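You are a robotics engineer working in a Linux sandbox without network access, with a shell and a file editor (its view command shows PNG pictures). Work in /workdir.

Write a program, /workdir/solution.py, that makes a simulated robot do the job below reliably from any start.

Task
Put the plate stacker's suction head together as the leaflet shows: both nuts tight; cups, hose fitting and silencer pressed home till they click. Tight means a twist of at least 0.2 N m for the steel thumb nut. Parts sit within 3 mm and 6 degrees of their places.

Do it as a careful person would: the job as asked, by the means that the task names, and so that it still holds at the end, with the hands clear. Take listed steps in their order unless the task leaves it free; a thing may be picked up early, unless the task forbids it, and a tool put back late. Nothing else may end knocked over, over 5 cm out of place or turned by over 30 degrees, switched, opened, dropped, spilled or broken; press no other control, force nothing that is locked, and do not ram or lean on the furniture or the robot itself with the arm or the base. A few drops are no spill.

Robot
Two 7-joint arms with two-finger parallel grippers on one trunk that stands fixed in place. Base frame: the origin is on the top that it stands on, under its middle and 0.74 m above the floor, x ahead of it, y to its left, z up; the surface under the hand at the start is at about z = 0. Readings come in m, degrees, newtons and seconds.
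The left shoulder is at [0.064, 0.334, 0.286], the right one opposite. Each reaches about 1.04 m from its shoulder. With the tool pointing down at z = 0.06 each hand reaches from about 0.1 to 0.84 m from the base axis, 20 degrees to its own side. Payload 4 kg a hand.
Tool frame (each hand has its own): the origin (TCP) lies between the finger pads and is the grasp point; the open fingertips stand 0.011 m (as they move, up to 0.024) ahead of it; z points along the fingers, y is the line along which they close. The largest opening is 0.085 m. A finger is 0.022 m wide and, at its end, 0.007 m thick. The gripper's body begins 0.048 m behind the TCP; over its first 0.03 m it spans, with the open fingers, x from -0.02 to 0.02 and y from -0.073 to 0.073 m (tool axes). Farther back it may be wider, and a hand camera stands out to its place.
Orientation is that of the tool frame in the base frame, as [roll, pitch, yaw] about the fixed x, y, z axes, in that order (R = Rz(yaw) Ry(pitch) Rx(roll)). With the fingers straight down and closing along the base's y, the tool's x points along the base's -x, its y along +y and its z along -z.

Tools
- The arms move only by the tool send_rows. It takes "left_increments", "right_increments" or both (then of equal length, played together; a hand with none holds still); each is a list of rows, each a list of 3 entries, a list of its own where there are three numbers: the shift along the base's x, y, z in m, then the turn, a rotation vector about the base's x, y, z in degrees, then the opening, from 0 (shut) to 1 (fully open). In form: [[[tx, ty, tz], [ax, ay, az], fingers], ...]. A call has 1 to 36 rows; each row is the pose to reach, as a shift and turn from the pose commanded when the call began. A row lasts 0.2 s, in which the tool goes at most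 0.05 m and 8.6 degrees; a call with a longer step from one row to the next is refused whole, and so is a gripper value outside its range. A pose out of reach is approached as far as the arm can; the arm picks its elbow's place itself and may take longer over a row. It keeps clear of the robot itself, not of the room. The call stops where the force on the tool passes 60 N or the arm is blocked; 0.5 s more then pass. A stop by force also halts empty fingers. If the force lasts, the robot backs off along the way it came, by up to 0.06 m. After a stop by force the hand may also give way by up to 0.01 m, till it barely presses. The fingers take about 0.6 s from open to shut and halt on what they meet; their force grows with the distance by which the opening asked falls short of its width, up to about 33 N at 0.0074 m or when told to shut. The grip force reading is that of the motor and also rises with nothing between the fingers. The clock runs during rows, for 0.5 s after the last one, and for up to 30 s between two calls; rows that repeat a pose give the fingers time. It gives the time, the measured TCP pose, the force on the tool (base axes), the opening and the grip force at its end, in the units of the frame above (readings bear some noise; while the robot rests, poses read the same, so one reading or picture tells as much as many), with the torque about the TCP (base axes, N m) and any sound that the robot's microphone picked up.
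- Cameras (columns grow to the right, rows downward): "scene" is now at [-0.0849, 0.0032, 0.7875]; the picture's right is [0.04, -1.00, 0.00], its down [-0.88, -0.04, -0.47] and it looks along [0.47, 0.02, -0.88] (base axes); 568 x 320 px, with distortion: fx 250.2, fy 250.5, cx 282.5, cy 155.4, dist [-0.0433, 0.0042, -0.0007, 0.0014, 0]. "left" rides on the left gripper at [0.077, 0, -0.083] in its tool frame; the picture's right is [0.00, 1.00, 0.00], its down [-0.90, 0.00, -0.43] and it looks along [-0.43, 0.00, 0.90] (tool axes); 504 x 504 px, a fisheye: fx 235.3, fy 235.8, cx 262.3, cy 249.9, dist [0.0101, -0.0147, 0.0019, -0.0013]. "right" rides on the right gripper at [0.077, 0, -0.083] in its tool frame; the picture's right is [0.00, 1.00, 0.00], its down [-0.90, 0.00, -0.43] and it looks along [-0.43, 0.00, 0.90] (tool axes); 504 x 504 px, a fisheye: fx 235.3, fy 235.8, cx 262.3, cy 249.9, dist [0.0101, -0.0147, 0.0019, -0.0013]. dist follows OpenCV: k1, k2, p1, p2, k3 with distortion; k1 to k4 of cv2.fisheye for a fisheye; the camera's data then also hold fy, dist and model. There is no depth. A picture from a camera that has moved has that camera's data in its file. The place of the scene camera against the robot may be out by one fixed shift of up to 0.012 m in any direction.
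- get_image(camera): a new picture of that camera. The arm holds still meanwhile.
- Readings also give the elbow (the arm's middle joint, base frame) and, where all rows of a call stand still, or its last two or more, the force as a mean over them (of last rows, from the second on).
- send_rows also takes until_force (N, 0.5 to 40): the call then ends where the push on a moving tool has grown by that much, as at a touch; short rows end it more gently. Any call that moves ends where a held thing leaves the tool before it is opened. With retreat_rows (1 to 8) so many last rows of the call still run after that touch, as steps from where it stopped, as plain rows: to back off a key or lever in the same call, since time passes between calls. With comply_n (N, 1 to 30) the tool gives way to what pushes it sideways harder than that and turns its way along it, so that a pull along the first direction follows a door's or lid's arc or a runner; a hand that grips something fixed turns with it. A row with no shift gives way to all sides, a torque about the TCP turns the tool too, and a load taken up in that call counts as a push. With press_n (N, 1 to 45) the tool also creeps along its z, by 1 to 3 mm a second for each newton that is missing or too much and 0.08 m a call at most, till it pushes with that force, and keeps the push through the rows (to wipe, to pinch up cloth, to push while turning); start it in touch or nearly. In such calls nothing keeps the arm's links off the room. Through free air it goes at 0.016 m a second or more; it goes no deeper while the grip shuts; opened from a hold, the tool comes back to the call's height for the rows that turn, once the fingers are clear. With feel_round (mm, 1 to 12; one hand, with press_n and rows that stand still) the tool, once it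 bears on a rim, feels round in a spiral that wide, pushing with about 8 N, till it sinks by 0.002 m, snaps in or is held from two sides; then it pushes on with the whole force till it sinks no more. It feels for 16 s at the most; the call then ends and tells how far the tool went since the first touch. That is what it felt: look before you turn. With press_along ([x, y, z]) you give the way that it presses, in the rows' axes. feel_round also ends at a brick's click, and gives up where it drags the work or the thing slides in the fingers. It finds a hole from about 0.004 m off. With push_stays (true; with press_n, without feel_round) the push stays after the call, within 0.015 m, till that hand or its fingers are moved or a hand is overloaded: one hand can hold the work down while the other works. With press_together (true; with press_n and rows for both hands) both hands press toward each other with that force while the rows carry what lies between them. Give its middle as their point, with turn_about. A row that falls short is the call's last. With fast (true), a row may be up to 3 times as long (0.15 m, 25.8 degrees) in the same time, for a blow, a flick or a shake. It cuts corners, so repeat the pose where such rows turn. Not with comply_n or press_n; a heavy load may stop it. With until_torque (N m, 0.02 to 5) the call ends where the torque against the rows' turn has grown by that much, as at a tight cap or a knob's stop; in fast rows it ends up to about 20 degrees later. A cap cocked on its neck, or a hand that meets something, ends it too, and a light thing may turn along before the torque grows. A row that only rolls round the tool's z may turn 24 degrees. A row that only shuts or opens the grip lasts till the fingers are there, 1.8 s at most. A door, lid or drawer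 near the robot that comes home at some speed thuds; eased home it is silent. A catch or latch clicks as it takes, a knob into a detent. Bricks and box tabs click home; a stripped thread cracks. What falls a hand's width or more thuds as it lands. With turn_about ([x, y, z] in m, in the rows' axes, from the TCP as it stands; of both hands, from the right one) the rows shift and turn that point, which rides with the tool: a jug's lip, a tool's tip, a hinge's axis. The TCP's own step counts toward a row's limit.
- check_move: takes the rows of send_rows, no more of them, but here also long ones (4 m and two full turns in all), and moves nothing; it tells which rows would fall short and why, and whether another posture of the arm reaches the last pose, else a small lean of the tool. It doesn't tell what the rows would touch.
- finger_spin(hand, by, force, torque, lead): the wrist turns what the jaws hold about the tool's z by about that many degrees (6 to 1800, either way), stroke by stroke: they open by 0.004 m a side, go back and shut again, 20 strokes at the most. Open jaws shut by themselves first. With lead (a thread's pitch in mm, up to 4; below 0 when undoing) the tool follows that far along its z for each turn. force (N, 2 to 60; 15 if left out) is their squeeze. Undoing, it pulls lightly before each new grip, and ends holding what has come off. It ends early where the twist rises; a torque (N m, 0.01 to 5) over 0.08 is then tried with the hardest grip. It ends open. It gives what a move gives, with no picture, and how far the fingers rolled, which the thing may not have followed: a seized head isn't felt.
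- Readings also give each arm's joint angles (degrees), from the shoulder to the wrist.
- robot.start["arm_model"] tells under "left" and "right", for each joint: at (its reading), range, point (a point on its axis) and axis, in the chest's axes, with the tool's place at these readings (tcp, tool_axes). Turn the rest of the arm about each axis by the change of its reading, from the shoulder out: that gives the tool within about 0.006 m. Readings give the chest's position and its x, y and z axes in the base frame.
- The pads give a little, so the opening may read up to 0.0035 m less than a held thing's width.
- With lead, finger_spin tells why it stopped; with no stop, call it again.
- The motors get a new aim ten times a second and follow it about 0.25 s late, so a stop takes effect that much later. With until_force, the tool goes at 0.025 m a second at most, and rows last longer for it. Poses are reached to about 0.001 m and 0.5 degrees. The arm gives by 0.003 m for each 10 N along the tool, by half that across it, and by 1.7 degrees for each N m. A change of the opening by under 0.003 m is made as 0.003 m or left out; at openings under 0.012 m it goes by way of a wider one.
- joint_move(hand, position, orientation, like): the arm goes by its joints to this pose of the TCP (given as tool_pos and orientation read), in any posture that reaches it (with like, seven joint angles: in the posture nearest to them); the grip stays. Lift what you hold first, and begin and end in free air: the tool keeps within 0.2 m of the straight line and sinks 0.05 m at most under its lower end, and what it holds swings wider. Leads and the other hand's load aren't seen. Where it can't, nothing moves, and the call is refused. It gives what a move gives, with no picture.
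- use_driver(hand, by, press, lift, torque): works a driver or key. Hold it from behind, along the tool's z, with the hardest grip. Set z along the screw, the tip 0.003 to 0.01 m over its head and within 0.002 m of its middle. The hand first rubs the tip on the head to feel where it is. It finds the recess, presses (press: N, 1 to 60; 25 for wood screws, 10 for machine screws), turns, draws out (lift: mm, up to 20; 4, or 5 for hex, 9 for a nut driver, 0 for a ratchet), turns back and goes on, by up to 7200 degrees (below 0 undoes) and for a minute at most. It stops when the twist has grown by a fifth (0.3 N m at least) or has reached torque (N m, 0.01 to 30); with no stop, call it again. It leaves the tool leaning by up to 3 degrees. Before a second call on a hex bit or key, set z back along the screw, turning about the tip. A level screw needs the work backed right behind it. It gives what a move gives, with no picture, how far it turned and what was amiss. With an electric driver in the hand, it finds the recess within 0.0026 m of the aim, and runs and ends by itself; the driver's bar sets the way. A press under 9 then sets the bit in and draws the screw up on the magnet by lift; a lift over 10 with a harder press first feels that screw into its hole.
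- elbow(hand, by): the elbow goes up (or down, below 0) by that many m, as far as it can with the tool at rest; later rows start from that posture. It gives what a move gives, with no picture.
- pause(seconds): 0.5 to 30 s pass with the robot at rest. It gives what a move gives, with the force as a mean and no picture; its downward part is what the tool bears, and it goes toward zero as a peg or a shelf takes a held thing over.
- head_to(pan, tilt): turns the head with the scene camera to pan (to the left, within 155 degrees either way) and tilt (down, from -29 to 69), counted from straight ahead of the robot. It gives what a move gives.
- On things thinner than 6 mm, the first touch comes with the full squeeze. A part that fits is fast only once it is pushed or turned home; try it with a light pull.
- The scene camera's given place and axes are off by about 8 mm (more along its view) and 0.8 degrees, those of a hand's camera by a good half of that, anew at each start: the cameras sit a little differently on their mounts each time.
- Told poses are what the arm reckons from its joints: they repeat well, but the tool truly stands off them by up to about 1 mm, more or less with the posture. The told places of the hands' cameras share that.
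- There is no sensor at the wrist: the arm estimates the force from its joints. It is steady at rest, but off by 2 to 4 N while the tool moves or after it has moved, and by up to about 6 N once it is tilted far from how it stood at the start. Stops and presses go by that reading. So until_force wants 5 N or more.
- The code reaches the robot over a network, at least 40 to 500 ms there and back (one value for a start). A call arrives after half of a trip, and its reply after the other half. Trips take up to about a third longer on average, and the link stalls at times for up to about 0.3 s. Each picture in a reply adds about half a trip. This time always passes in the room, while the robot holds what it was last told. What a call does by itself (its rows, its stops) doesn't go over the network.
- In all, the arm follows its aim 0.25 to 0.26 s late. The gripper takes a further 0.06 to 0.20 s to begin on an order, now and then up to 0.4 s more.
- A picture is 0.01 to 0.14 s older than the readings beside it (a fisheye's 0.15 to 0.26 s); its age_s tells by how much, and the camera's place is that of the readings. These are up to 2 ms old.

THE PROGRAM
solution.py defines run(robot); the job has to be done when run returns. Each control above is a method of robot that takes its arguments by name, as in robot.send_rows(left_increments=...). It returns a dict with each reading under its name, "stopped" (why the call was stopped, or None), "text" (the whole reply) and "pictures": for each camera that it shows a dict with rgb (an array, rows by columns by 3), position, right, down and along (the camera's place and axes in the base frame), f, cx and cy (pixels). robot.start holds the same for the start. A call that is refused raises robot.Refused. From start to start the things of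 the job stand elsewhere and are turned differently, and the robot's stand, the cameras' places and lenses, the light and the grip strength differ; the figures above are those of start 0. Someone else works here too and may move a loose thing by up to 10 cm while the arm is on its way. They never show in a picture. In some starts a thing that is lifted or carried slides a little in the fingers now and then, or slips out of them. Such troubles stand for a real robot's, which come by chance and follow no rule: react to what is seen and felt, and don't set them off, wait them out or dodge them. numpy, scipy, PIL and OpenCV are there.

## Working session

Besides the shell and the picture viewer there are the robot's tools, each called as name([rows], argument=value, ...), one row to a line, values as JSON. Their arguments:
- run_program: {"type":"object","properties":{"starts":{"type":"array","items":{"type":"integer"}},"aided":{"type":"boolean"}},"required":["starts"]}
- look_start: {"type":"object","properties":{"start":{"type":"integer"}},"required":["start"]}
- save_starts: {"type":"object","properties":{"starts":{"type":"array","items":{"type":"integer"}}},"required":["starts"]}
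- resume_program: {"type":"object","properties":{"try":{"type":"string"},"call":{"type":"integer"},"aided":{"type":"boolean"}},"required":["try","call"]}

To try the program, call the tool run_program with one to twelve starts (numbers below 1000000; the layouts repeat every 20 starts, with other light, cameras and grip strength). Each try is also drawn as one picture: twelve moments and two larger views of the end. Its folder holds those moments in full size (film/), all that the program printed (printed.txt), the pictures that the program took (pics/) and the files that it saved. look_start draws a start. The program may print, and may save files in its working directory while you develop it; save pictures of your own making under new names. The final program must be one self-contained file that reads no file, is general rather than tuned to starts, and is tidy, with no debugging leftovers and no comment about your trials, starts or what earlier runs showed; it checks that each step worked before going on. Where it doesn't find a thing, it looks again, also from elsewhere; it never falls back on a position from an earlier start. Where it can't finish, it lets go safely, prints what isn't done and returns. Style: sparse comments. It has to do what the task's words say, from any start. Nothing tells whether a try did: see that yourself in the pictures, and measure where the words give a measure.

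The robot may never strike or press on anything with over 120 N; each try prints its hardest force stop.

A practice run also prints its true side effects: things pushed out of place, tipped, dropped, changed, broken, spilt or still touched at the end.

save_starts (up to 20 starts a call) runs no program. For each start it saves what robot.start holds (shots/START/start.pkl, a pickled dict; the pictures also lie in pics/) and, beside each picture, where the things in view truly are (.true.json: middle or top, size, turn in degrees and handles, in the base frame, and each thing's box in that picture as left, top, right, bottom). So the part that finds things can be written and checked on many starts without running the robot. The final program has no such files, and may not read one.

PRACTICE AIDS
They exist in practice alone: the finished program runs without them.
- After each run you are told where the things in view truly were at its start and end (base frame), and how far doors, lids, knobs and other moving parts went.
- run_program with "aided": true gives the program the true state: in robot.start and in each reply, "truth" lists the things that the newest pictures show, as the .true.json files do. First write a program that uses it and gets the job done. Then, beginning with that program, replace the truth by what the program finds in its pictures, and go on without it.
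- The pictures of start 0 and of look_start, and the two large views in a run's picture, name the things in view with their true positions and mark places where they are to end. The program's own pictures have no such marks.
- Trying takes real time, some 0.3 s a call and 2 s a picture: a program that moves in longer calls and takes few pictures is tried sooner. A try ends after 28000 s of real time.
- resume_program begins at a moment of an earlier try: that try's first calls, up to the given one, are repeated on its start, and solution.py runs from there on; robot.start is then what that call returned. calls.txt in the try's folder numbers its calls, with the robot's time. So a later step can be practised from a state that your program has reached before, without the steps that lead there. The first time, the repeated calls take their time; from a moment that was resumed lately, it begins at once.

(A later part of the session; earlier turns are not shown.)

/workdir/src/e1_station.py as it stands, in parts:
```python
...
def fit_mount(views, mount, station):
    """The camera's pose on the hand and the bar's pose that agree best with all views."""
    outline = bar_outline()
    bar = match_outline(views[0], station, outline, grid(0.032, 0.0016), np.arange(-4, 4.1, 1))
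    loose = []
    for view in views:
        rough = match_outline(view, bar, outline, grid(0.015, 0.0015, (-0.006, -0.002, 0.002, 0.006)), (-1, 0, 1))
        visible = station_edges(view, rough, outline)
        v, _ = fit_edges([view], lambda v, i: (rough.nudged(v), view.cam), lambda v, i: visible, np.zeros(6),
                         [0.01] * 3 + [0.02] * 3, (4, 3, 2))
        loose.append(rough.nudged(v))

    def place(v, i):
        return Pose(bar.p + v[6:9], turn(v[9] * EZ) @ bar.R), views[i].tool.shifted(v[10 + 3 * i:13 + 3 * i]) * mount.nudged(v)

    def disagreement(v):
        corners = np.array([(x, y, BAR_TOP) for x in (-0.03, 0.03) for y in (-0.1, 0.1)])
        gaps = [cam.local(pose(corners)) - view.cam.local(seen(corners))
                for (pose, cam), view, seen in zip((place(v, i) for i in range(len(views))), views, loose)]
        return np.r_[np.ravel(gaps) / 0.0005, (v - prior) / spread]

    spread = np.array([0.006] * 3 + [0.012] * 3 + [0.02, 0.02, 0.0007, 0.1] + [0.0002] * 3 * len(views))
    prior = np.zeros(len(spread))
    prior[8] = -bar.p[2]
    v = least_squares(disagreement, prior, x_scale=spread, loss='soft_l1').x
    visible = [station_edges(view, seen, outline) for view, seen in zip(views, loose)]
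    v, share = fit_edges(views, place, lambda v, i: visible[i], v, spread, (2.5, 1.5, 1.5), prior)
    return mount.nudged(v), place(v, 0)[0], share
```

View /tmp/m.png

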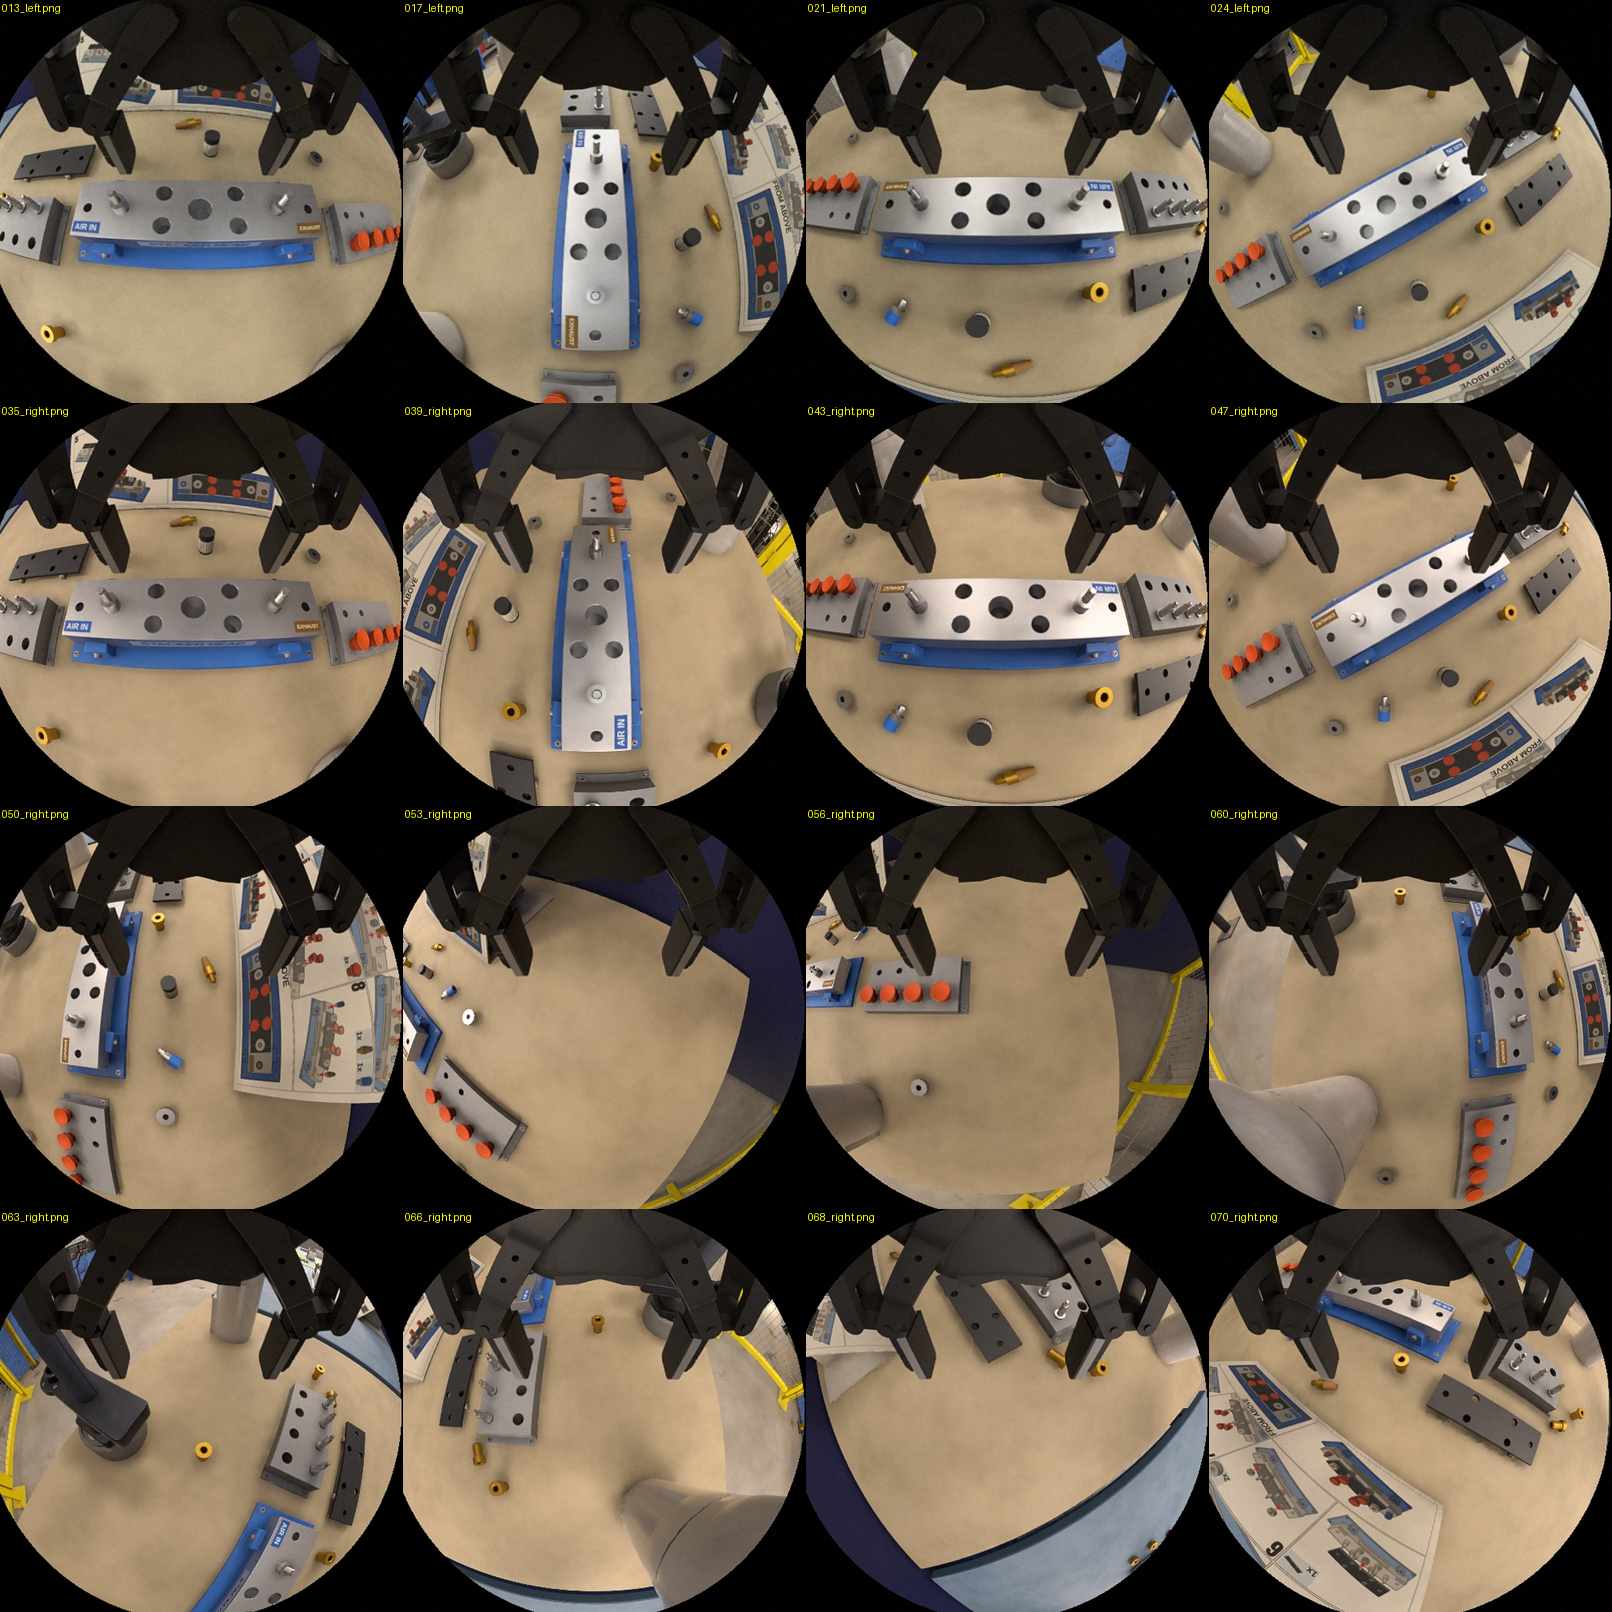

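```bash
cd /workdir; sed -i 's/grid(0.032, 0.0016)/grid(0.045, 0.0018)/' src/e1_station.py; cat src/*.py dev/survey_main.py > solution.py; python -c "import solution"
```

```text
(no output)
```

run_program(starts=[2,3,4,6,7,8,10,11,14,15], aided=true)

```text
start 2: the program ran to its end; ended at 120 s after 56 calls; force stops 0; side effects: none; picture: runs/008_start2/film.png
truly, at the start (base frame, m): guide bush middle [0.337, 0.045, 0.024], turned -88.0 degrees; plunger stem middle [0.294, 0.403, 0.039], turned -90.0 degrees; guide bush middle [0.381, 0.147, 0.016], turned -7.0 degrees; plunger stem middle [0.294, 0.361, 0.039], turned -90.0 degrees; guide bush middle [0.072, 0.227, 0.016], turned 50.0 degrees; plunger stem middle [0.294, 0.319, 0.039], turned -90.0 degrees; guide bush middle [0.181, 0.236, 0.016], turned 77.0 degrees; plunger stem middle [0.294, 0.277, 0.039], turned -90.0 degrees; dust filter middle [0.144, -0.224, 0.019], turned 153.0 degrees; keeper plate middle [0.39, 0.32, 0.015], turned -90.0 degrees; suction cup middle [0.248, -0.157, 0.031], turned -90.0 degrees; suction cup middle [0.248, -0.199, 0.031], turned -90.0 degrees; suction cup middle [0.248, -0.241, 0.031], turned -90.0 degrees; suction cup middle [0.264, -0.284, 0.031], turned -91.0 degrees; steel thumb nut middle [0.444, -0.254, 0.008], turned -159.0 degrees; steel thumb nut middle [0.09, -0.234, 0.008], turned 47.0 degrees
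truly, at the end (base frame, m): guide bush middle [0.337, 0.045, 0.024], turned -88.0 degrees; plunger stem middle [0.294, 0.403, 0.039], turned -90.0 degrees; guide bush middle [0.381, 0.147, 0.016], turned -7.0 degrees; plunger stem middle [0.294, 0.361, 0.039], turned -90.0 degrees; guide bush middle [0.072, 0.227, 0.016], turned 50.0 degrees; plunger stem middle [0.294, 0.319, 0.039], turned -90.0 degrees; guide bush middle [0.181, 0.236, 0.016], turned 77.0 degrees; plunger stem middle [0.294, 0.277, 0.039], turned -90.0 degrees; dust filter middle [0.144, -0.224, 0.019], turned 153.0 degrees; keeper plate middle [0.39, 0.32, 0.015], turned -90.0 degrees; suction cup middle [0.248, -0.157, 0.031], turned -90.0 degrees; suction cup middle [0.248, -0.199, 0.031], turned -90.0 degrees; suction cup middle [0.248, -0.241, 0.031], turned -90.0 degrees; suction cup middle [0.264, -0.284, 0.031], turned -91.0 degrees; steel thumb nut middle [0.444, -0.254, 0.008], turned -159.0 degrees; steel thumb nut middle [0.09, -0.234, 0.008], turned 47.0 degrees
rough [0.304 0.064 0.   ] 0.0 1.276377526
left mount [-0.44  3.79 -0.1 ] [-0.45  0.24 -0.1 ] bar [ 0.2898  0.0603 -0.    ] 0.11 bias [0.   0.   0.01] t 35.7 5
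right mount [ 4.8   2.66 -4.89] [-0.72  0.13  0.29] bar [ 0.2898  0.0603 -0.    ] 0.11 bias [-0.43  0.24  0.23] t 73.5 9
t 120.1 10.240089302

start 3: the program ran to its end; ended at 117 s after 53 calls; force stops 0; side effects: none; picture: runs/008_start3/film.png
truly, at the start (base frame, m): guide bush middle [0.153, 0.022, 0.016], turned -80.0 degrees; plunger stem middle [0.294, 0.203, 0.039], turned -90.0 degrees; guide bush middle [0.168, -0.078, 0.016], turned 171.0 degrees; plunger stem middle [0.294, 0.161, 0.039], turned -90.0 degrees; guide bush middle [0.433, -0.036, 0.016], turned 55.0 degrees; plunger stem middle [0.294, 0.119, 0.039], turned -90.0 degrees; guide bush middle [0.337, -0.016, 0.024], turned 82.0 degrees; plunger stem middle [0.294, 0.077, 0.039], turned -90.0 degrees; dust filter middle [0.167, -0.196, 0.019], turned 36.0 degrees; keeper plate middle [0.39, 0.12, 0.015], turned -90.0 degrees; suction cup middle [0.248, -0.357, 0.031], turned -90.0 degrees; suction cup middle [0.248, -0.399, 0.031], turned -90.0 degrees; suction cup middle [0.248, -0.441, 0.031], turned -90.0 degrees; suction cup middle [0.248, -0.483, 0.031], turned -90.0 degrees; steel thumb nut middle [0.462, -0.103, 0.008], turned 102.0 degrees; steel thumb nut middle [0.36, -0.405, 0.008], turned 124.0 degrees
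truly, at the end (base frame, m): guide bush middle [0.153, 0.022, 0.016], turned -80.0 degrees; plunger stem middle [0.294, 0.203, 0.039], turned -90.0 degrees; guide bush middle [0.168, -0.078, 0.016], turned 171.0 degrees; plunger stem middle [0.294, 0.161, 0.039], turned -90.0 degrees; guide bush middle [0.433, -0.036, 0.016], turned 55.0 degrees; plunger stem middle [0.294, 0.119, 0.039], turned -90.0 degrees; guide bush middle [0.337, -0.016, 0.024], turned 82.0 degrees; plunger stem middle [0.294, 0.077, 0.039], turned -90.0 degrees; dust filter middle [0.167, -0.196, 0.019], turned 36.0 degrees; keeper plate middle [0.39, 0.12, 0.015], turned -90.0 degrees; suction cup middle [0.248, -0.357, 0.031], turned -90.0 degrees; suction cup middle [0.248, -0.399, 0.031], turned -90.0 degrees; suction cup middle [0.248, -0.441, 0.031], turned -90.0 degrees; suction cup middle [0.248, -0.483, 0.031], turned -90.0 degrees; steel thumb nut middle [0.462, -0.103, 0.008], turned 102.0 degrees; steel thumb nut middle [0.36, -0.405, 0.008], turned 124.0 degrees
rough [ 0.296 -0.136  0.   ] 0.0 1.352232499
left mount [-3.48 -1.71 -2.04] [-0.16  0.2  -0.32] bar [ 0.2898 -0.1395  0.    ] 0.38 bias [ 0.   0.  -0.1] t 36.1 5
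right mount [-4.69  1.04  3.48] [ 0.28  0.51 -0.08] bar [ 0.2898 -0.1395  0.    ] 0.38 bias [-0.61  0.27  0.57] t 82.4 9
t 116.8 10.635208548

start 4: the program ran to its end; ended at 108 s after 49 calls; force stops 0; side effects: none; picture: runs/008_start4/film.png
truly, at the start (base frame, m): guide bush middle [0.303, 0.217, 0.013], turned -135.0 degrees; plunger stem middle [0.294, 0.403, 0.039], turned -90.0 degrees; guide bush middle [0.174, 0.126, 0.016], turned -122.0 degrees; plunger stem middle [0.294, 0.361, 0.039], turned -90.0 degrees; guide bush middle [0.39, 0.161, 0.016], turned 34.0 degrees; plunger stem middle [0.294, 0.319, 0.039], turned -90.0 degrees; guide bush middle [0.39, 0.485, 0.016], turned -122.0 degrees; plunger stem middle [0.294, 0.277, 0.039], turned -90.0 degrees; dust filter middle [0.356, -0.125, 0.019], turned 102.0 degrees; keeper plate middle [0.39, 0.32, 0.015], turned -90.0 degrees; suction cup middle [0.248, -0.157, 0.031], turned -90.0 degrees; suction cup middle [0.248, -0.199, 0.031], turned -90.0 degrees; suction cup middle [0.248, -0.241, 0.031], turned -90.0 degrees; suction cup middle [0.248, -0.283, 0.031], turned -90.0 degrees; steel thumb nut middle [0.497, -0.232, 0.008], turned -168.0 degrees; steel thumb nut middle [0.184, -0.004, 0.008], turned -33.0 degrees
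truly, at the end (base frame, m): guide bush middle [0.303, 0.217, 0.013], turned -135.0 degrees; plunger stem middle [0.294, 0.403, 0.039], turned -90.0 degrees; guide bush middle [0.174, 0.126, 0.016], turned -122.0 degrees; plunger stem middle [0.294, 0.361, 0.039], turned -90.0 degrees; guide bush middle [0.39, 0.161, 0.016], turned 34.0 degrees; plunger stem middle [0.294, 0.319, 0.039], turned -90.0 degrees; guide bush middle [0.39, 0.485, 0.016], turned -122.0 degrees; plunger stem middle [0.294, 0.277, 0.039], turned -90.0 degrees; dust filter middle [0.356, -0.125, 0.019], turned 102.0 degrees; keeper plate middle [0.39, 0.32, 0.015], turned -90.0 degrees; suction cup middle [0.248, -0.157, 0.031], turned -90.0 degrees; suction cup middle [0.248, -0.199, 0.031], turned -90.0 degrees; suction cup middle [0.248, -0.241, 0.031], turned -90.0 degrees; suction cup middle [0.248, -0.283, 0.031], turned -90.0 degrees; steel thumb nut middle [0.497, -0.232, 0.008], turned -168.0 degrees; steel thumb nut middle [0.184, -0.004, 0.008], turned -33.0 degrees
rough [0.288 0.06  0.   ] 0.0 1.236285599
left mount [ 1.03 -2.4  11.13] [-0.04  0.1  -0.  ] bar [0.2899 0.0602 0.    ] -0.16 bias [ 0.    0.   -0.24] t 37.8 5
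right mount [-0.23 -0.71  0.35] [-0.29  0.03 -0.02] bar [0.2899 0.0602 0.    ] -0.16 bias [-0.45 -0.23 -0.01] t 75.5 9
T -0.15 0.42 no clear way for the right arm
t 107.7 10.544687924

start 6: the program ran to its end; ended at 134 s after 56 calls; force stops 0; side effects: none; picture: runs/008_start6/film.png
truly, at the start (base frame, m): guide bush middle [0.283, 0.258, 0.016], turned -139.0 degrees; plunger stem middle [0.244, 0.353, 0.039], turned -90.0 degrees; guide bush middle [0.118, 0.25, 0.016], turned 117.0 degrees; plunger stem middle [0.244, 0.311, 0.039], turned -90.0 degrees; guide bush middle [0.093, 0.013, 0.016], turned 117.0 degrees; plunger stem middle [0.244, 0.269, 0.039], turned -90.0 degrees; guide bush middle [0.435, 0.202, 0.016], turned 124.0 degrees; plunger stem middle [0.244, 0.227, 0.039], turned -90.0 degrees; dust filter middle [0.358, -0.248, 0.019], turned -53.0 degrees; keeper plate middle [0.34, 0.27, 0.015], turned -90.0 degrees; suction cup middle [0.198, -0.207, 0.031], turned -90.0 degrees; suction cup middle [0.198, -0.249, 0.031], turned -90.0 degrees; suction cup middle [0.198, -0.291, 0.031], turned -90.0 degrees; suction cup middle [0.198, -0.333, 0.031], turned -90.0 degrees; steel thumb nut middle [0.147, -0.386, 0.008], turned 85.0 degrees; steel thumb nut middle [0.381, -0.079, 0.008], turned 139.0 degrees
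truly, at the end (base frame, m): guide bush middle [0.283, 0.258, 0.016], turned -139.0 degrees; plunger stem middle [0.244, 0.353, 0.039], turned -90.0 degrees; guide bush middle [0.118, 0.25, 0.016], turned 117.0 degrees; plunger stem middle [0.244, 0.311, 0.039], turned -90.0 degrees; guide bush middle [0.093, 0.013, 0.016], turned 117.0 degrees; plunger stem middle [0.244, 0.269, 0.039], turned -90.0 degrees; guide bush middle [0.435, 0.202, 0.016], turned 124.0 degrees; plunger stem middle [0.244, 0.227, 0.039], turned -90.0 degrees; dust filter middle [0.358, -0.248, 0.019], turned -53.0 degrees; keeper plate middle [0.34, 0.27, 0.015], turned -90.0 degrees; suction cup middle [0.198, -0.207, 0.031], turned -90.0 degrees; suction cup middle [0.198, -0.249, 0.031], turned -90.0 degrees; suction cup middle [0.198, -0.291, 0.031], turned -90.0 degrees; suction cup middle [0.198, -0.333, 0.031], turned -90.0 degrees; steel thumb nut middle [0.147, -0.386, 0.008], turned 85.0 degrees; steel thumb nut middle [0.381, -0.079, 0.008], turned 139.0 degrees
rough [0.268 0.04  0.   ] 0.0 1.322346041
left mount [ 3.06  0.2  -4.46] [-0.15  0.36 -0.22] bar [0.2396 0.0099 0.    ] -0.07 bias [ 0.    0.   -0.06] t 44.7 5
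right mount [-0.93 -2.42 -8.08] [ 0.14  0.38 -0.24] bar [0.2396 0.0099 0.    ] -0.07 bias [-0.45  0.05 -0.26] t 85.0 9
T -0.15 0.14 no clear way for the right arm
t 133.9 10.708168798

start 7: the program ran to its end; ended at 144 s after 61 calls; force stops 0; side effects: none; picture: runs/008_start7/film.png
truly, at the start (base frame, m): guide bush middle [0.12, -0.14, 0.009], turned 109.0 degrees; plunger stem middle [0.194, 0.103, 0.039], turned -90.0 degrees; guide bush middle [-0.005, -0.084, 0.016], turned 87.0 degrees; plunger stem middle [0.194, 0.061, 0.039], turned -90.0 degrees; guide bush middle [0.141, -0.219, 0.024], turned -82.0 degrees; plunger stem middle [0.194, 0.019, 0.039], turned -90.0 degrees; guide bush middle [0.054, -0.195, 0.016], turned -111.0 degrees; plunger stem middle [0.194, -0.023, 0.039], turned -90.0 degrees; dust filter middle [0.324, -0.168, 0.019], turned 149.0 degrees; keeper plate middle [0.29, 0.02, 0.015], turned -90.0 degrees; suction cup middle [0.166, -0.455, 0.031], turned -92.0 degrees; suction cup middle [0.148, -0.499, 0.031], turned -90.0 degrees; suction cup middle [0.148, -0.541, 0.031], turned -90.0 degrees; suction cup middle [0.162, -0.586, 0.031], turned -86.0 degrees; steel thumb nut middle [-0.009, -0.229, 0.008], turned 27.0 degrees; steel thumb nut middle [0.059, -0.588, 0.008], turned -114.0 degrees
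truly, at the end (base frame, m): guide bush middle [0.12, -0.14, 0.009], turned 109.0 degrees; plunger stem middle [0.194, 0.103, 0.039], turned -90.0 degrees; guide bush middle [-0.005, -0.084, 0.016], turned 87.0 degrees; plunger stem middle [0.194, 0.061, 0.039], turned -90.0 degrees; guide bush middle [0.141, -0.219, 0.024], turned -82.0 degrees; plunger stem middle [0.194, 0.019, 0.039], turned -90.0 degrees; guide bush middle [0.054, -0.195, 0.016], turned -111.0 degrees; plunger stem middle [0.194, -0.023, 0.039], turned -90.0 degrees; dust filter middle [0.324, -0.168, 0.019], turned 149.0 degrees; keeper plate middle [0.29, 0.02, 0.015], turned -90.0 degrees; suction cup middle [0.166, -0.455, 0.031], turned -92.0 degrees; suction cup middle [0.148, -0.499, 0.031], turned -90.0 degrees; suction cup middle [0.148, -0.541, 0.031], turned -90.0 degrees; suction cup middle [0.162, -0.586, 0.031], turned -86.0 degrees; steel thumb nut middle [-0.009, -0.229, 0.008], turned 27.0 degrees; steel thumb nut middle [0.059, -0.588, 0.008], turned -114.0 degrees
rough [ 0.188 -0.236  0.   ] 0.0 1.237707717
left mount [ 0.22  0.21 -0.84] [ 0.01 -0.04 -0.  ] bar [ 0.1904 -0.2401 -0.    ] 0.39 bias [0.   0.   0.23] t 48.7 5
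right mount [ 2.4  -1.57 -4.33] [ 0.22  0.47 -0.13] bar [ 0.1904 -0.2401 -0.    ] 0.39 bias [ 0.04 -1.01  0.26] t 100.5 9
T -0.15 0.14 no clear way for the right arm
t 143.3 11.198903929

start 8: the program ran to its end; ended at 140 s after 60 calls; force stops 0; side effects: none; picture: runs/008_start8/film.png
truly, at the start (base frame, m): guide bush middle [0.039, 0.211, 0.016], turned 52.0 degrees; plunger stem middle [0.244, 0.353, 0.039], turned -90.0 degrees; guide bush middle [0.371, 0.088, 0.016], turned 144.0 degrees; plunger stem middle [0.244, 0.311, 0.039], turned -90.0 degrees; guide bush middle [0.13, 0.043, 0.016], turned 36.0 degrees; plunger stem middle [0.244, 0.269, 0.039], turned -90.0 degrees; guide bush middle [0.32, 0.058, 0.016], turned -145.0 degrees; plunger stem middle [0.244, 0.227, 0.039], turned -90.0 degrees; dust filter middle [0.331, -0.102, 0.019], turned 153.0 degrees; keeper plate middle [0.34, 0.27, 0.015], turned -90.0 degrees; suction cup middle [0.198, -0.207, 0.031], turned -90.0 degrees; suction cup middle [0.198, -0.249, 0.031], turned -90.0 degrees; suction cup middle [0.198, -0.291, 0.031], turned -90.0 degrees; suction cup middle [0.198, -0.333, 0.031], turned -90.0 degrees; steel thumb nut middle [0.479, -0.347, 0.008], turned -76.0 degrees; steel thumb nut middle [0.317, -0.266, 0.008], turned -156.0 degrees
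truly, at the end (base frame, m): guide bush middle [0.039, 0.211, 0.016], turned 52.0 degrees; plunger stem middle [0.244, 0.353, 0.039], turned -90.0 degrees; guide bush middle [0.371, 0.088, 0.016], turned 144.0 degrees; plunger stem middle [0.244, 0.311, 0.039], turned -90.0 degrees; guide bush middle [0.13, 0.043, 0.016], turned 36.0 degrees; plunger stem middle [0.244, 0.269, 0.039], turned -90.0 degrees; guide bush middle [0.32, 0.058, 0.016], turned -145.0 degrees; plunger stem middle [0.244, 0.227, 0.039], turned -90.0 degrees; dust filter middle [0.331, -0.102, 0.019], turned 153.0 degrees; keeper plate middle [0.34, 0.27, 0.015], turned -90.0 degrees; suction cup middle [0.198, -0.207, 0.031], turned -90.0 degrees; suction cup middle [0.198, -0.249, 0.031], turned -90.0 degrees; suction cup middle [0.198, -0.291, 0.031], turned -90.0 degrees; suction cup middle [0.198, -0.333, 0.031], turned -90.0 degrees; steel thumb nut middle [0.479, -0.347, 0.008], turned -76.0 degrees; steel thumb nut middle [0.317, -0.266, 0.008], turned -156.0 degrees
rough [0.24  0.008 0.   ] 0.0 1.306869907
left mount [-4.25  1.79  2.21] [ 0.04  0.4  -0.68] bar [ 0.2393  0.0095 -0.    ] -0.2 bias [0.  0.  0.3] t 40.1 5
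right mount [ 2.75  0.56 -9.97] [-0.04  0.5  -0.03] bar [ 0.2393  0.0095 -0.    ] -0.2 bias [-0.34 -0.36  0.49] t 84.2 9
t 140.3 10.756441638

start 10: the program ran to its end; ended at 129 s after 56 calls; force stops 0; side effects: none; picture: runs/008_start10/film.png
truly, at the start (base frame, m): guide bush middle [0.038, 0.249, 0.016], turned -35.0 degrees; plunger stem middle [0.244, 0.253, 0.039], turned -90.0 degrees; guide bush middle [0.35, -0.007, 0.016], turned -96.0 degrees; plunger stem middle [0.244, 0.211, 0.039], turned -90.0 degrees; guide bush middle [0.433, 0.01, 0.016], turned -39.0 degrees; plunger stem middle [0.244, 0.169, 0.039], turned -90.0 degrees; guide bush middle [0.347, -0.059, 0.016], turned 100.0 degrees; plunger stem middle [0.244, 0.127, 0.039], turned -90.0 degrees; dust filter middle [0.435, -0.233, 0.019], turned -154.0 degrees; keeper plate middle [0.34, 0.17, 0.015], turned -90.0 degrees; suction cup middle [0.198, -0.307, 0.031], turned -90.0 degrees; suction cup middle [0.198, -0.349, 0.031], turned -90.0 degrees; suction cup middle [0.198, -0.391, 0.031], turned -90.0 degrees; suction cup middle [0.198, -0.433, 0.031], turned -90.0 degrees; steel thumb nut middle [0.102, -0.247, 0.008], turned -8.0 degrees; steel thumb nut middle [0.367, -0.12, 0.008], turned -133.0 degrees
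truly, at the end (base frame, m): guide bush middle [0.038, 0.249, 0.016], turned -35.0 degrees; plunger stem middle [0.244, 0.253, 0.039], turned -90.0 degrees; guide bush middle [0.35, -0.007, 0.016], turned -96.0 degrees; plunger stem middle [0.244, 0.211, 0.039], turned -90.0 degrees; guide bush middle [0.433, 0.01, 0.016], turned -39.0 degrees; plunger stem middle [0.244, 0.169, 0.039], turned -90.0 degrees; guide bush middle [0.347, -0.059, 0.016], turned 100.0 degrees; plunger stem middle [0.244, 0.127, 0.039], turned -90.0 degrees; dust filter middle [0.435, -0.233, 0.019], turned -154.0 degrees; keeper plate middle [0.34, 0.17, 0.015], turned -90.0 degrees; suction cup middle [0.198, -0.307, 0.031], turned -90.0 degrees; suction cup middle [0.198, -0.349, 0.031], turned -90.0 degrees; suction cup middle [0.198, -0.391, 0.031], turned -90.0 degrees; suction cup middle [0.198, -0.433, 0.031], turned -90.0 degrees; steel thumb nut middle [0.102, -0.247, 0.008], turned -8.0 degrees; steel thumb nut middle [0.367, -0.12, 0.008], turned -133.0 degrees
rough [ 0.236 -0.092  0.   ] 0.0 1.252592259
left mount [ 0.1   1.57 -1.41] [-0.2  -0.1   0.29] bar [ 0.2398 -0.0896  0.    ] 0.36 bias [ 0.    0.   -0.05] t 38.9 5
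right mount [-1.46  5.84 -7.02] [-0.29  0.54 -0.07] bar [ 0.2398 -0.0896  0.    ] 0.36 bias [0.19 0.48 0.29] t 85.0 9
t 128.8 10.508680958

start 11: the program ran to its end; ended at 124 s after 58 calls; force stops 0; side effects: none; picture: runs/008_start11/film.png
truly, at the start (base frame, m): guide bush middle [0.058, 0.255, 0.016], turned 179.0 degrees; plunger stem middle [0.244, 0.353, 0.039], turned -90.0 degrees; guide bush middle [0.309, 0.05, 0.009], turned -88.0 degrees; plunger stem middle [0.244, 0.311, 0.039], turned -90.0 degrees; guide bush middle [0.143, 0.12, 0.016], turned -44.0 degrees; plunger stem middle [0.244, 0.269, 0.039], turned -90.0 degrees; guide bush middle [0.42, 0.114, 0.016], turned -135.0 degrees; plunger stem middle [0.244, 0.227, 0.039], turned -90.0 degrees; dust filter middle [0.049, -0.245, 0.019], turned -127.0 degrees; keeper plate middle [0.34, 0.27, 0.015], turned -90.0 degrees; suction cup middle [0.198, -0.207, 0.031], turned -90.0 degrees; suction cup middle [0.198, -0.249, 0.031], turned -90.0 degrees; suction cup middle [0.198, -0.291, 0.031], turned -90.0 degrees; suction cup middle [0.198, -0.333, 0.031], turned -90.0 degrees; steel thumb nut middle [0.392, -0.012, 0.008], turned 166.0 degrees; steel thumb nut middle [0.403, -0.338, 0.008], turned -130.0 degrees
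truly, at the end (base frame, m): guide bush middle [0.058, 0.255, 0.016], turned 179.0 degrees; plunger stem middle [0.244, 0.353, 0.039], turned -90.0 degrees; guide bush middle [0.309, 0.05, 0.009], turned -88.0 degrees; plunger stem middle [0.244, 0.311, 0.039], turned -90.0 degrees; guide bush middle [0.143, 0.12, 0.016], turned -44.0 degrees; plunger stem middle [0.244, 0.269, 0.039], turned -90.0 degrees; guide bush middle [0.42, 0.114, 0.016], turned -135.0 degrees; plunger stem middle [0.244, 0.227, 0.039], turned -90.0 degrees; dust filter middle [0.049, -0.245, 0.019], turned -127.0 degrees; keeper plate middle [0.34, 0.27, 0.015], turned -90.0 degrees; suction cup middle [0.198, -0.207, 0.031], turned -90.0 degrees; suction cup middle [0.198, -0.249, 0.031], turned -90.0 degrees; suction cup middle [0.198, -0.291, 0.031], turned -90.0 degrees; suction cup middle [0.198, -0.333, 0.031], turned -90.0 degrees; steel thumb nut middle [0.392, -0.012, 0.008], turned 166.0 degrees; steel thumb nut middle [0.403, -0.338, 0.008], turned -130.0 degrees
rough [2.36000000e-01 6.66133815e-16 0.00000000e+00] 0.0 1.312391975
left mount [ 0.12 -0.22 -3.26] [-0.35  0.56  0.38] bar [ 0.2398  0.01   -0.    ] 0.17 bias [0.   0.   0.12] t 44.4 5
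right mount [-3.2   3.55 -3.48] [-0.05 -0.26 -0.14] bar [ 0.2398  0.01   -0.    ] 0.17 bias [0.43 0.21 0.16] t 82.5 9
T -0.15 0.42 no clear way for the right arm
t 124.2 10.681218923

start 14: the program ran to its end; ended at 125 s after 53 calls; force stops 0; side effects: none; picture: runs/008_start14/film.png
truly, at the start (base frame, m): guide bush middle [0.124, -0.096, 0.016], turned 55.0 degrees; plunger stem middle [0.294, 0.203, 0.039], turned -90.0 degrees; guide bush middle [0.185, -0.085, 0.016], turned 101.0 degrees; plunger stem middle [0.294, 0.161, 0.039], turned -90.0 degrees; guide bush middle [0.208, 0.319, 0.016], turned 106.0 degrees; plunger stem middle [0.294, 0.119, 0.039], turned -90.0 degrees; guide bush middle [0.446, 0.224, 0.016], turned -96.0 degrees; plunger stem middle [0.294, 0.077, 0.039], turned -90.0 degrees; dust filter middle [0.204, -0.416, 0.019], turned 51.0 degrees; keeper plate middle [0.39, 0.12, 0.015], turned -90.0 degrees; suction cup middle [0.248, -0.357, 0.031], turned -90.0 degrees; suction cup middle [0.248, -0.399, 0.031], turned -90.0 degrees; suction cup middle [0.248, -0.441, 0.031], turned -90.0 degrees; suction cup middle [0.248, -0.483, 0.031], turned -90.0 degrees; steel thumb nut middle [0.06, -0.469, 0.008], turned -89.0 degrees; steel thumb nut middle [0.417, -0.265, 0.008], turned 173.0 degrees
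truly, at the end (base frame, m): guide bush middle [0.124, -0.096, 0.016], turned 55.0 degrees; plunger stem middle [0.294, 0.203, 0.039], turned -90.0 degrees; guide bush middle [0.185, -0.085, 0.016], turned 101.0 degrees; plunger stem middle [0.294, 0.161, 0.039], turned -90.0 degrees; guide bush middle [0.208, 0.319, 0.016], turned 106.0 degrees; plunger stem middle [0.294, 0.119, 0.039], turned -90.0 degrees; guide bush middle [0.446, 0.224, 0.016], turned -96.0 degrees; plunger stem middle [0.294, 0.077, 0.039], turned -90.0 degrees; dust filter middle [0.204, -0.416, 0.019], turned 51.0 degrees; keeper plate middle [0.39, 0.12, 0.015], turned -90.0 degrees; suction cup middle [0.248, -0.357, 0.031], turned -90.0 degrees; suction cup middle [0.248, -0.399, 0.031], turned -90.0 degrees; suction cup middle [0.248, -0.441, 0.031], turned -90.0 degrees; suction cup middle [0.248, -0.483, 0.031], turned -90.0 degrees; steel thumb nut middle [0.06, -0.469, 0.008], turned -89.0 degrees; steel thumb nut middle [0.417, -0.265, 0.008], turned 173.0 degrees
rough [ 0.308 -0.136  0.   ] 0.0 1.266263278
left mount [ 0.4  -2.7   1.98] [-0.02 -0.06 -0.14] bar [ 0.2906 -0.1403 -0.    ] 0.2 bias [0.  0.  0.2] t 40.3 5
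right mount [-3.52  2.63  6.31] [-0.14 -0.25 -0.09] bar [ 0.2906 -0.1403 -0.    ] 0.2 bias [ 0.79 -0.44  0.18] t 89.3 9
t 124.3 10.355872272

start 15: the program ran to its end; ended at 155 s after 58 calls; force stops 0; side effects: none; picture: runs/008_start15/film.png
truly, at the start (base frame, m): guide bush middle [0.296, 0.362, 0.016], turned -100.0 degrees; plunger stem middle [0.244, 0.253, 0.039], turned -90.0 degrees; guide bush middle [0.436, 0.161, 0.016], turned 174.0 degrees; plunger stem middle [0.244, 0.211, 0.039], turned -90.0 degrees; guide bush middle [0.319, -0.019, 0.016], turned -127.0 degrees; plunger stem middle [0.244, 0.169, 0.039], turned -90.0 degrees; guide bush middle [0.357, -0.147, 0.016], turned -21.0 degrees; plunger stem middle [0.244, 0.127, 0.039], turned -90.0 degrees; dust filter middle [0.377, -0.236, 0.019], turned -179.0 degrees; keeper plate middle [0.34, 0.17, 0.015], turned -90.0 degrees; suction cup middle [0.198, -0.307, 0.031], turned -90.0 degrees; suction cup middle [0.198, -0.349, 0.031], turned -90.0 degrees; suction cup middle [0.198, -0.391, 0.031], turned -90.0 degrees; suction cup middle [0.198, -0.433, 0.031], turned -90.0 degrees; steel thumb nut middle [0.078, -0.249, 0.008], turned 123.0 degrees; steel thumb nut middle [0.388, -0.393, 0.008], turned 174.0 degrees
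truly, at the end (base frame, m): guide bush middle [0.296, 0.362, 0.016], turned -100.0 degrees; plunger stem middle [0.244, 0.253, 0.039], turned -90.0 degrees; guide bush middle [0.436, 0.161, 0.016], turned 174.0 degrees; plunger stem middle [0.244, 0.211, 0.039], turned -90.0 degrees; guide bush middle [0.319, -0.019, 0.016], turned -127.0 degrees; plunger stem middle [0.244, 0.169, 0.039], turned -90.0 degrees; guide bush middle [0.357, -0.147, 0.016], turned -21.0 degrees; plunger stem middle [0.244, 0.127, 0.039], turned -90.0 degrees; dust filter middle [0.377, -0.236, 0.019], turned -179.0 degrees; keeper plate middle [0.34, 0.17, 0.015], turned -90.0 degrees; suction cup middle [0.198, -0.307, 0.031], turned -90.0 degrees; suction cup middle [0.198, -0.349, 0.031], turned -90.0 degrees; suction cup middle [0.198, -0.391, 0.031], turned -90.0 degrees; suction cup middle [0.198, -0.433, 0.031], turned -90.0 degrees; steel thumb nut middle [0.078, -0.249, 0.008], turned 123.0 degrees; steel thumb nut middle [0.388, -0.393, 0.008], turned 174.0 degrees
rough [ 0.252 -0.088  0.   ] 0.0 1.305472838
left mount [3.38 2.33 2.32] [ 0.08 -0.24 -0.04] bar [ 0.2399 -0.0898  0.    ] -0.19 bias [ 0.    0.   -0.05] t 45.6 5
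right mount [-3.41 -1.31 -2.21] [-0.82  0.86 -0.81] bar [ 0.2399 -0.0898  0.    ] -0.19 bias [ 0.04 -0.22  0.27] t 97.4 9
t 154.0 10.583490706
```

```bash
cd /workdir; cat > dev/sv.py <<'E'
import pickle,glob,sys,numpy as np
def files(): return sorted(glob.glob('/workdir/runs/00[789]_start*/survey.pkl'),key=lambda f:int(f.split('start')[1].split('/')[0]))
def load(s):
    return pickle.load(open(glob.glob(f'/workdir/runs/00[789]_start{s}/survey.pkl')[0],'rb'))
E
python - <<'E'
import sys; sys.path.insert(0,'dev')
from sv import *
d=load(0)
for v in d['views'][:3]+d['views'][8:10]:
    print(v['tag'],[t['name'] for t in v['truth']] if isinstance(v['truth'],list) else type(v['truth']))
print(d['views'][2]['truth'][:3])
for f in files():
    d=pickle.load(open(f,'rb')); seen={}
    for v in d['views']:
        for t in v['truth']:
            if 'fitting' in t['name'] or 'silencer' in t['name']: seen[t['name']]=t
    print(f.split('/')[3],[(k,{a:b for a,b in t.items() if a not in('name','box')}) for k,t in seen.items()])
E
```

```text
cal ['guide bush', 'plunger stem', 'guide bush', 'plunger stem', 'guide bush', 'plunger stem', 'guide bush', 'plunger stem', 'dust filter', 'keeper plate', 'suction cup', 'suction cup', 'suction cup', 'suction cup', 'steel thumb nut', 'steel thumb nut']
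cal ['guide bush', 'plunger stem', 'guide bush', 'plunger stem', 'guide bush', 'plunger stem', 'guide bush', 'plunger stem', 'dust filter', 'keeper plate', 'suction cup', 'suction cup', 'suction cup', 'suction cup', 'steel thumb nut', 'steel thumb nut']
cal ['guide bush', 'plunger stem', 'guide bush', 'plunger stem', 'guide bush', 'plunger stem', 'guide bush', 'plunger stem', 'dust filter', 'keeper plate', 'suction cup', 'suction cup', 'suction cup', 'suction cup', 'steel thumb nut', 'steel thumb nut']
survey ['guide bush', 'plunger stem', 'guide bush', 'plunger stem', 'guide bush', 'plunger stem', 'guide bush', 'plunger stem', 'dust filter', 'keeper plate', 'suction cup', 'suction cup', 'suction cup', 'suction cup', 'steel thumb nut', 'steel thumb nut']
survey ['guide bush', 'plunger stem', 'guide bush', 'plunger stem', 'guide bush', 'plunger stem', 'guide bush', 'plunger stem', 'dust filter', 'keeper plate', 'suction cup', 'suction cup', 'suction cup', 'suction cup', 'steel thumb nut', 'steel thumb nut']
[{'name': 'guide bush', 'centre': [0.324, 0.254, 0.009], 'size': [0.022, 0.022, 0.032], 'yaw': -140.0, 'tilt': 83, 'foot_top_z': [-0.007, 0.026]}, {'name': 'plunger stem', 'centre': [0.294, 0.203, 0.039], 'size': [0.016, 0.016, 0.065], 'yaw': -90.0, 'tilt': 0, 'foot_top_z': [0.006, 0.071]}, {'name': 'guide bush', 'centre': [0.381, -0.035, 0.016], 'size': [0.022, 0.022, 0.032], 'yaw': 134.0, 'tilt': 0, 'foot_top_z': [0.0, 0.032]}]
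007_start0 []
008_start2 []
008_start3 []
008_start4 []
008_start6 []
008_start7 []
008_start8 []
008_start10 []
008_start11 []
008_start14 []
008_start15 [('hose fitting', {'centre': [0.473, -0.406, 0.008], 'size': [0.017, 0.017, 0.037], 'yaw': 5.0, 'tilt': 90, 'foot_top_z': [-0.003, 0.019]})]
```

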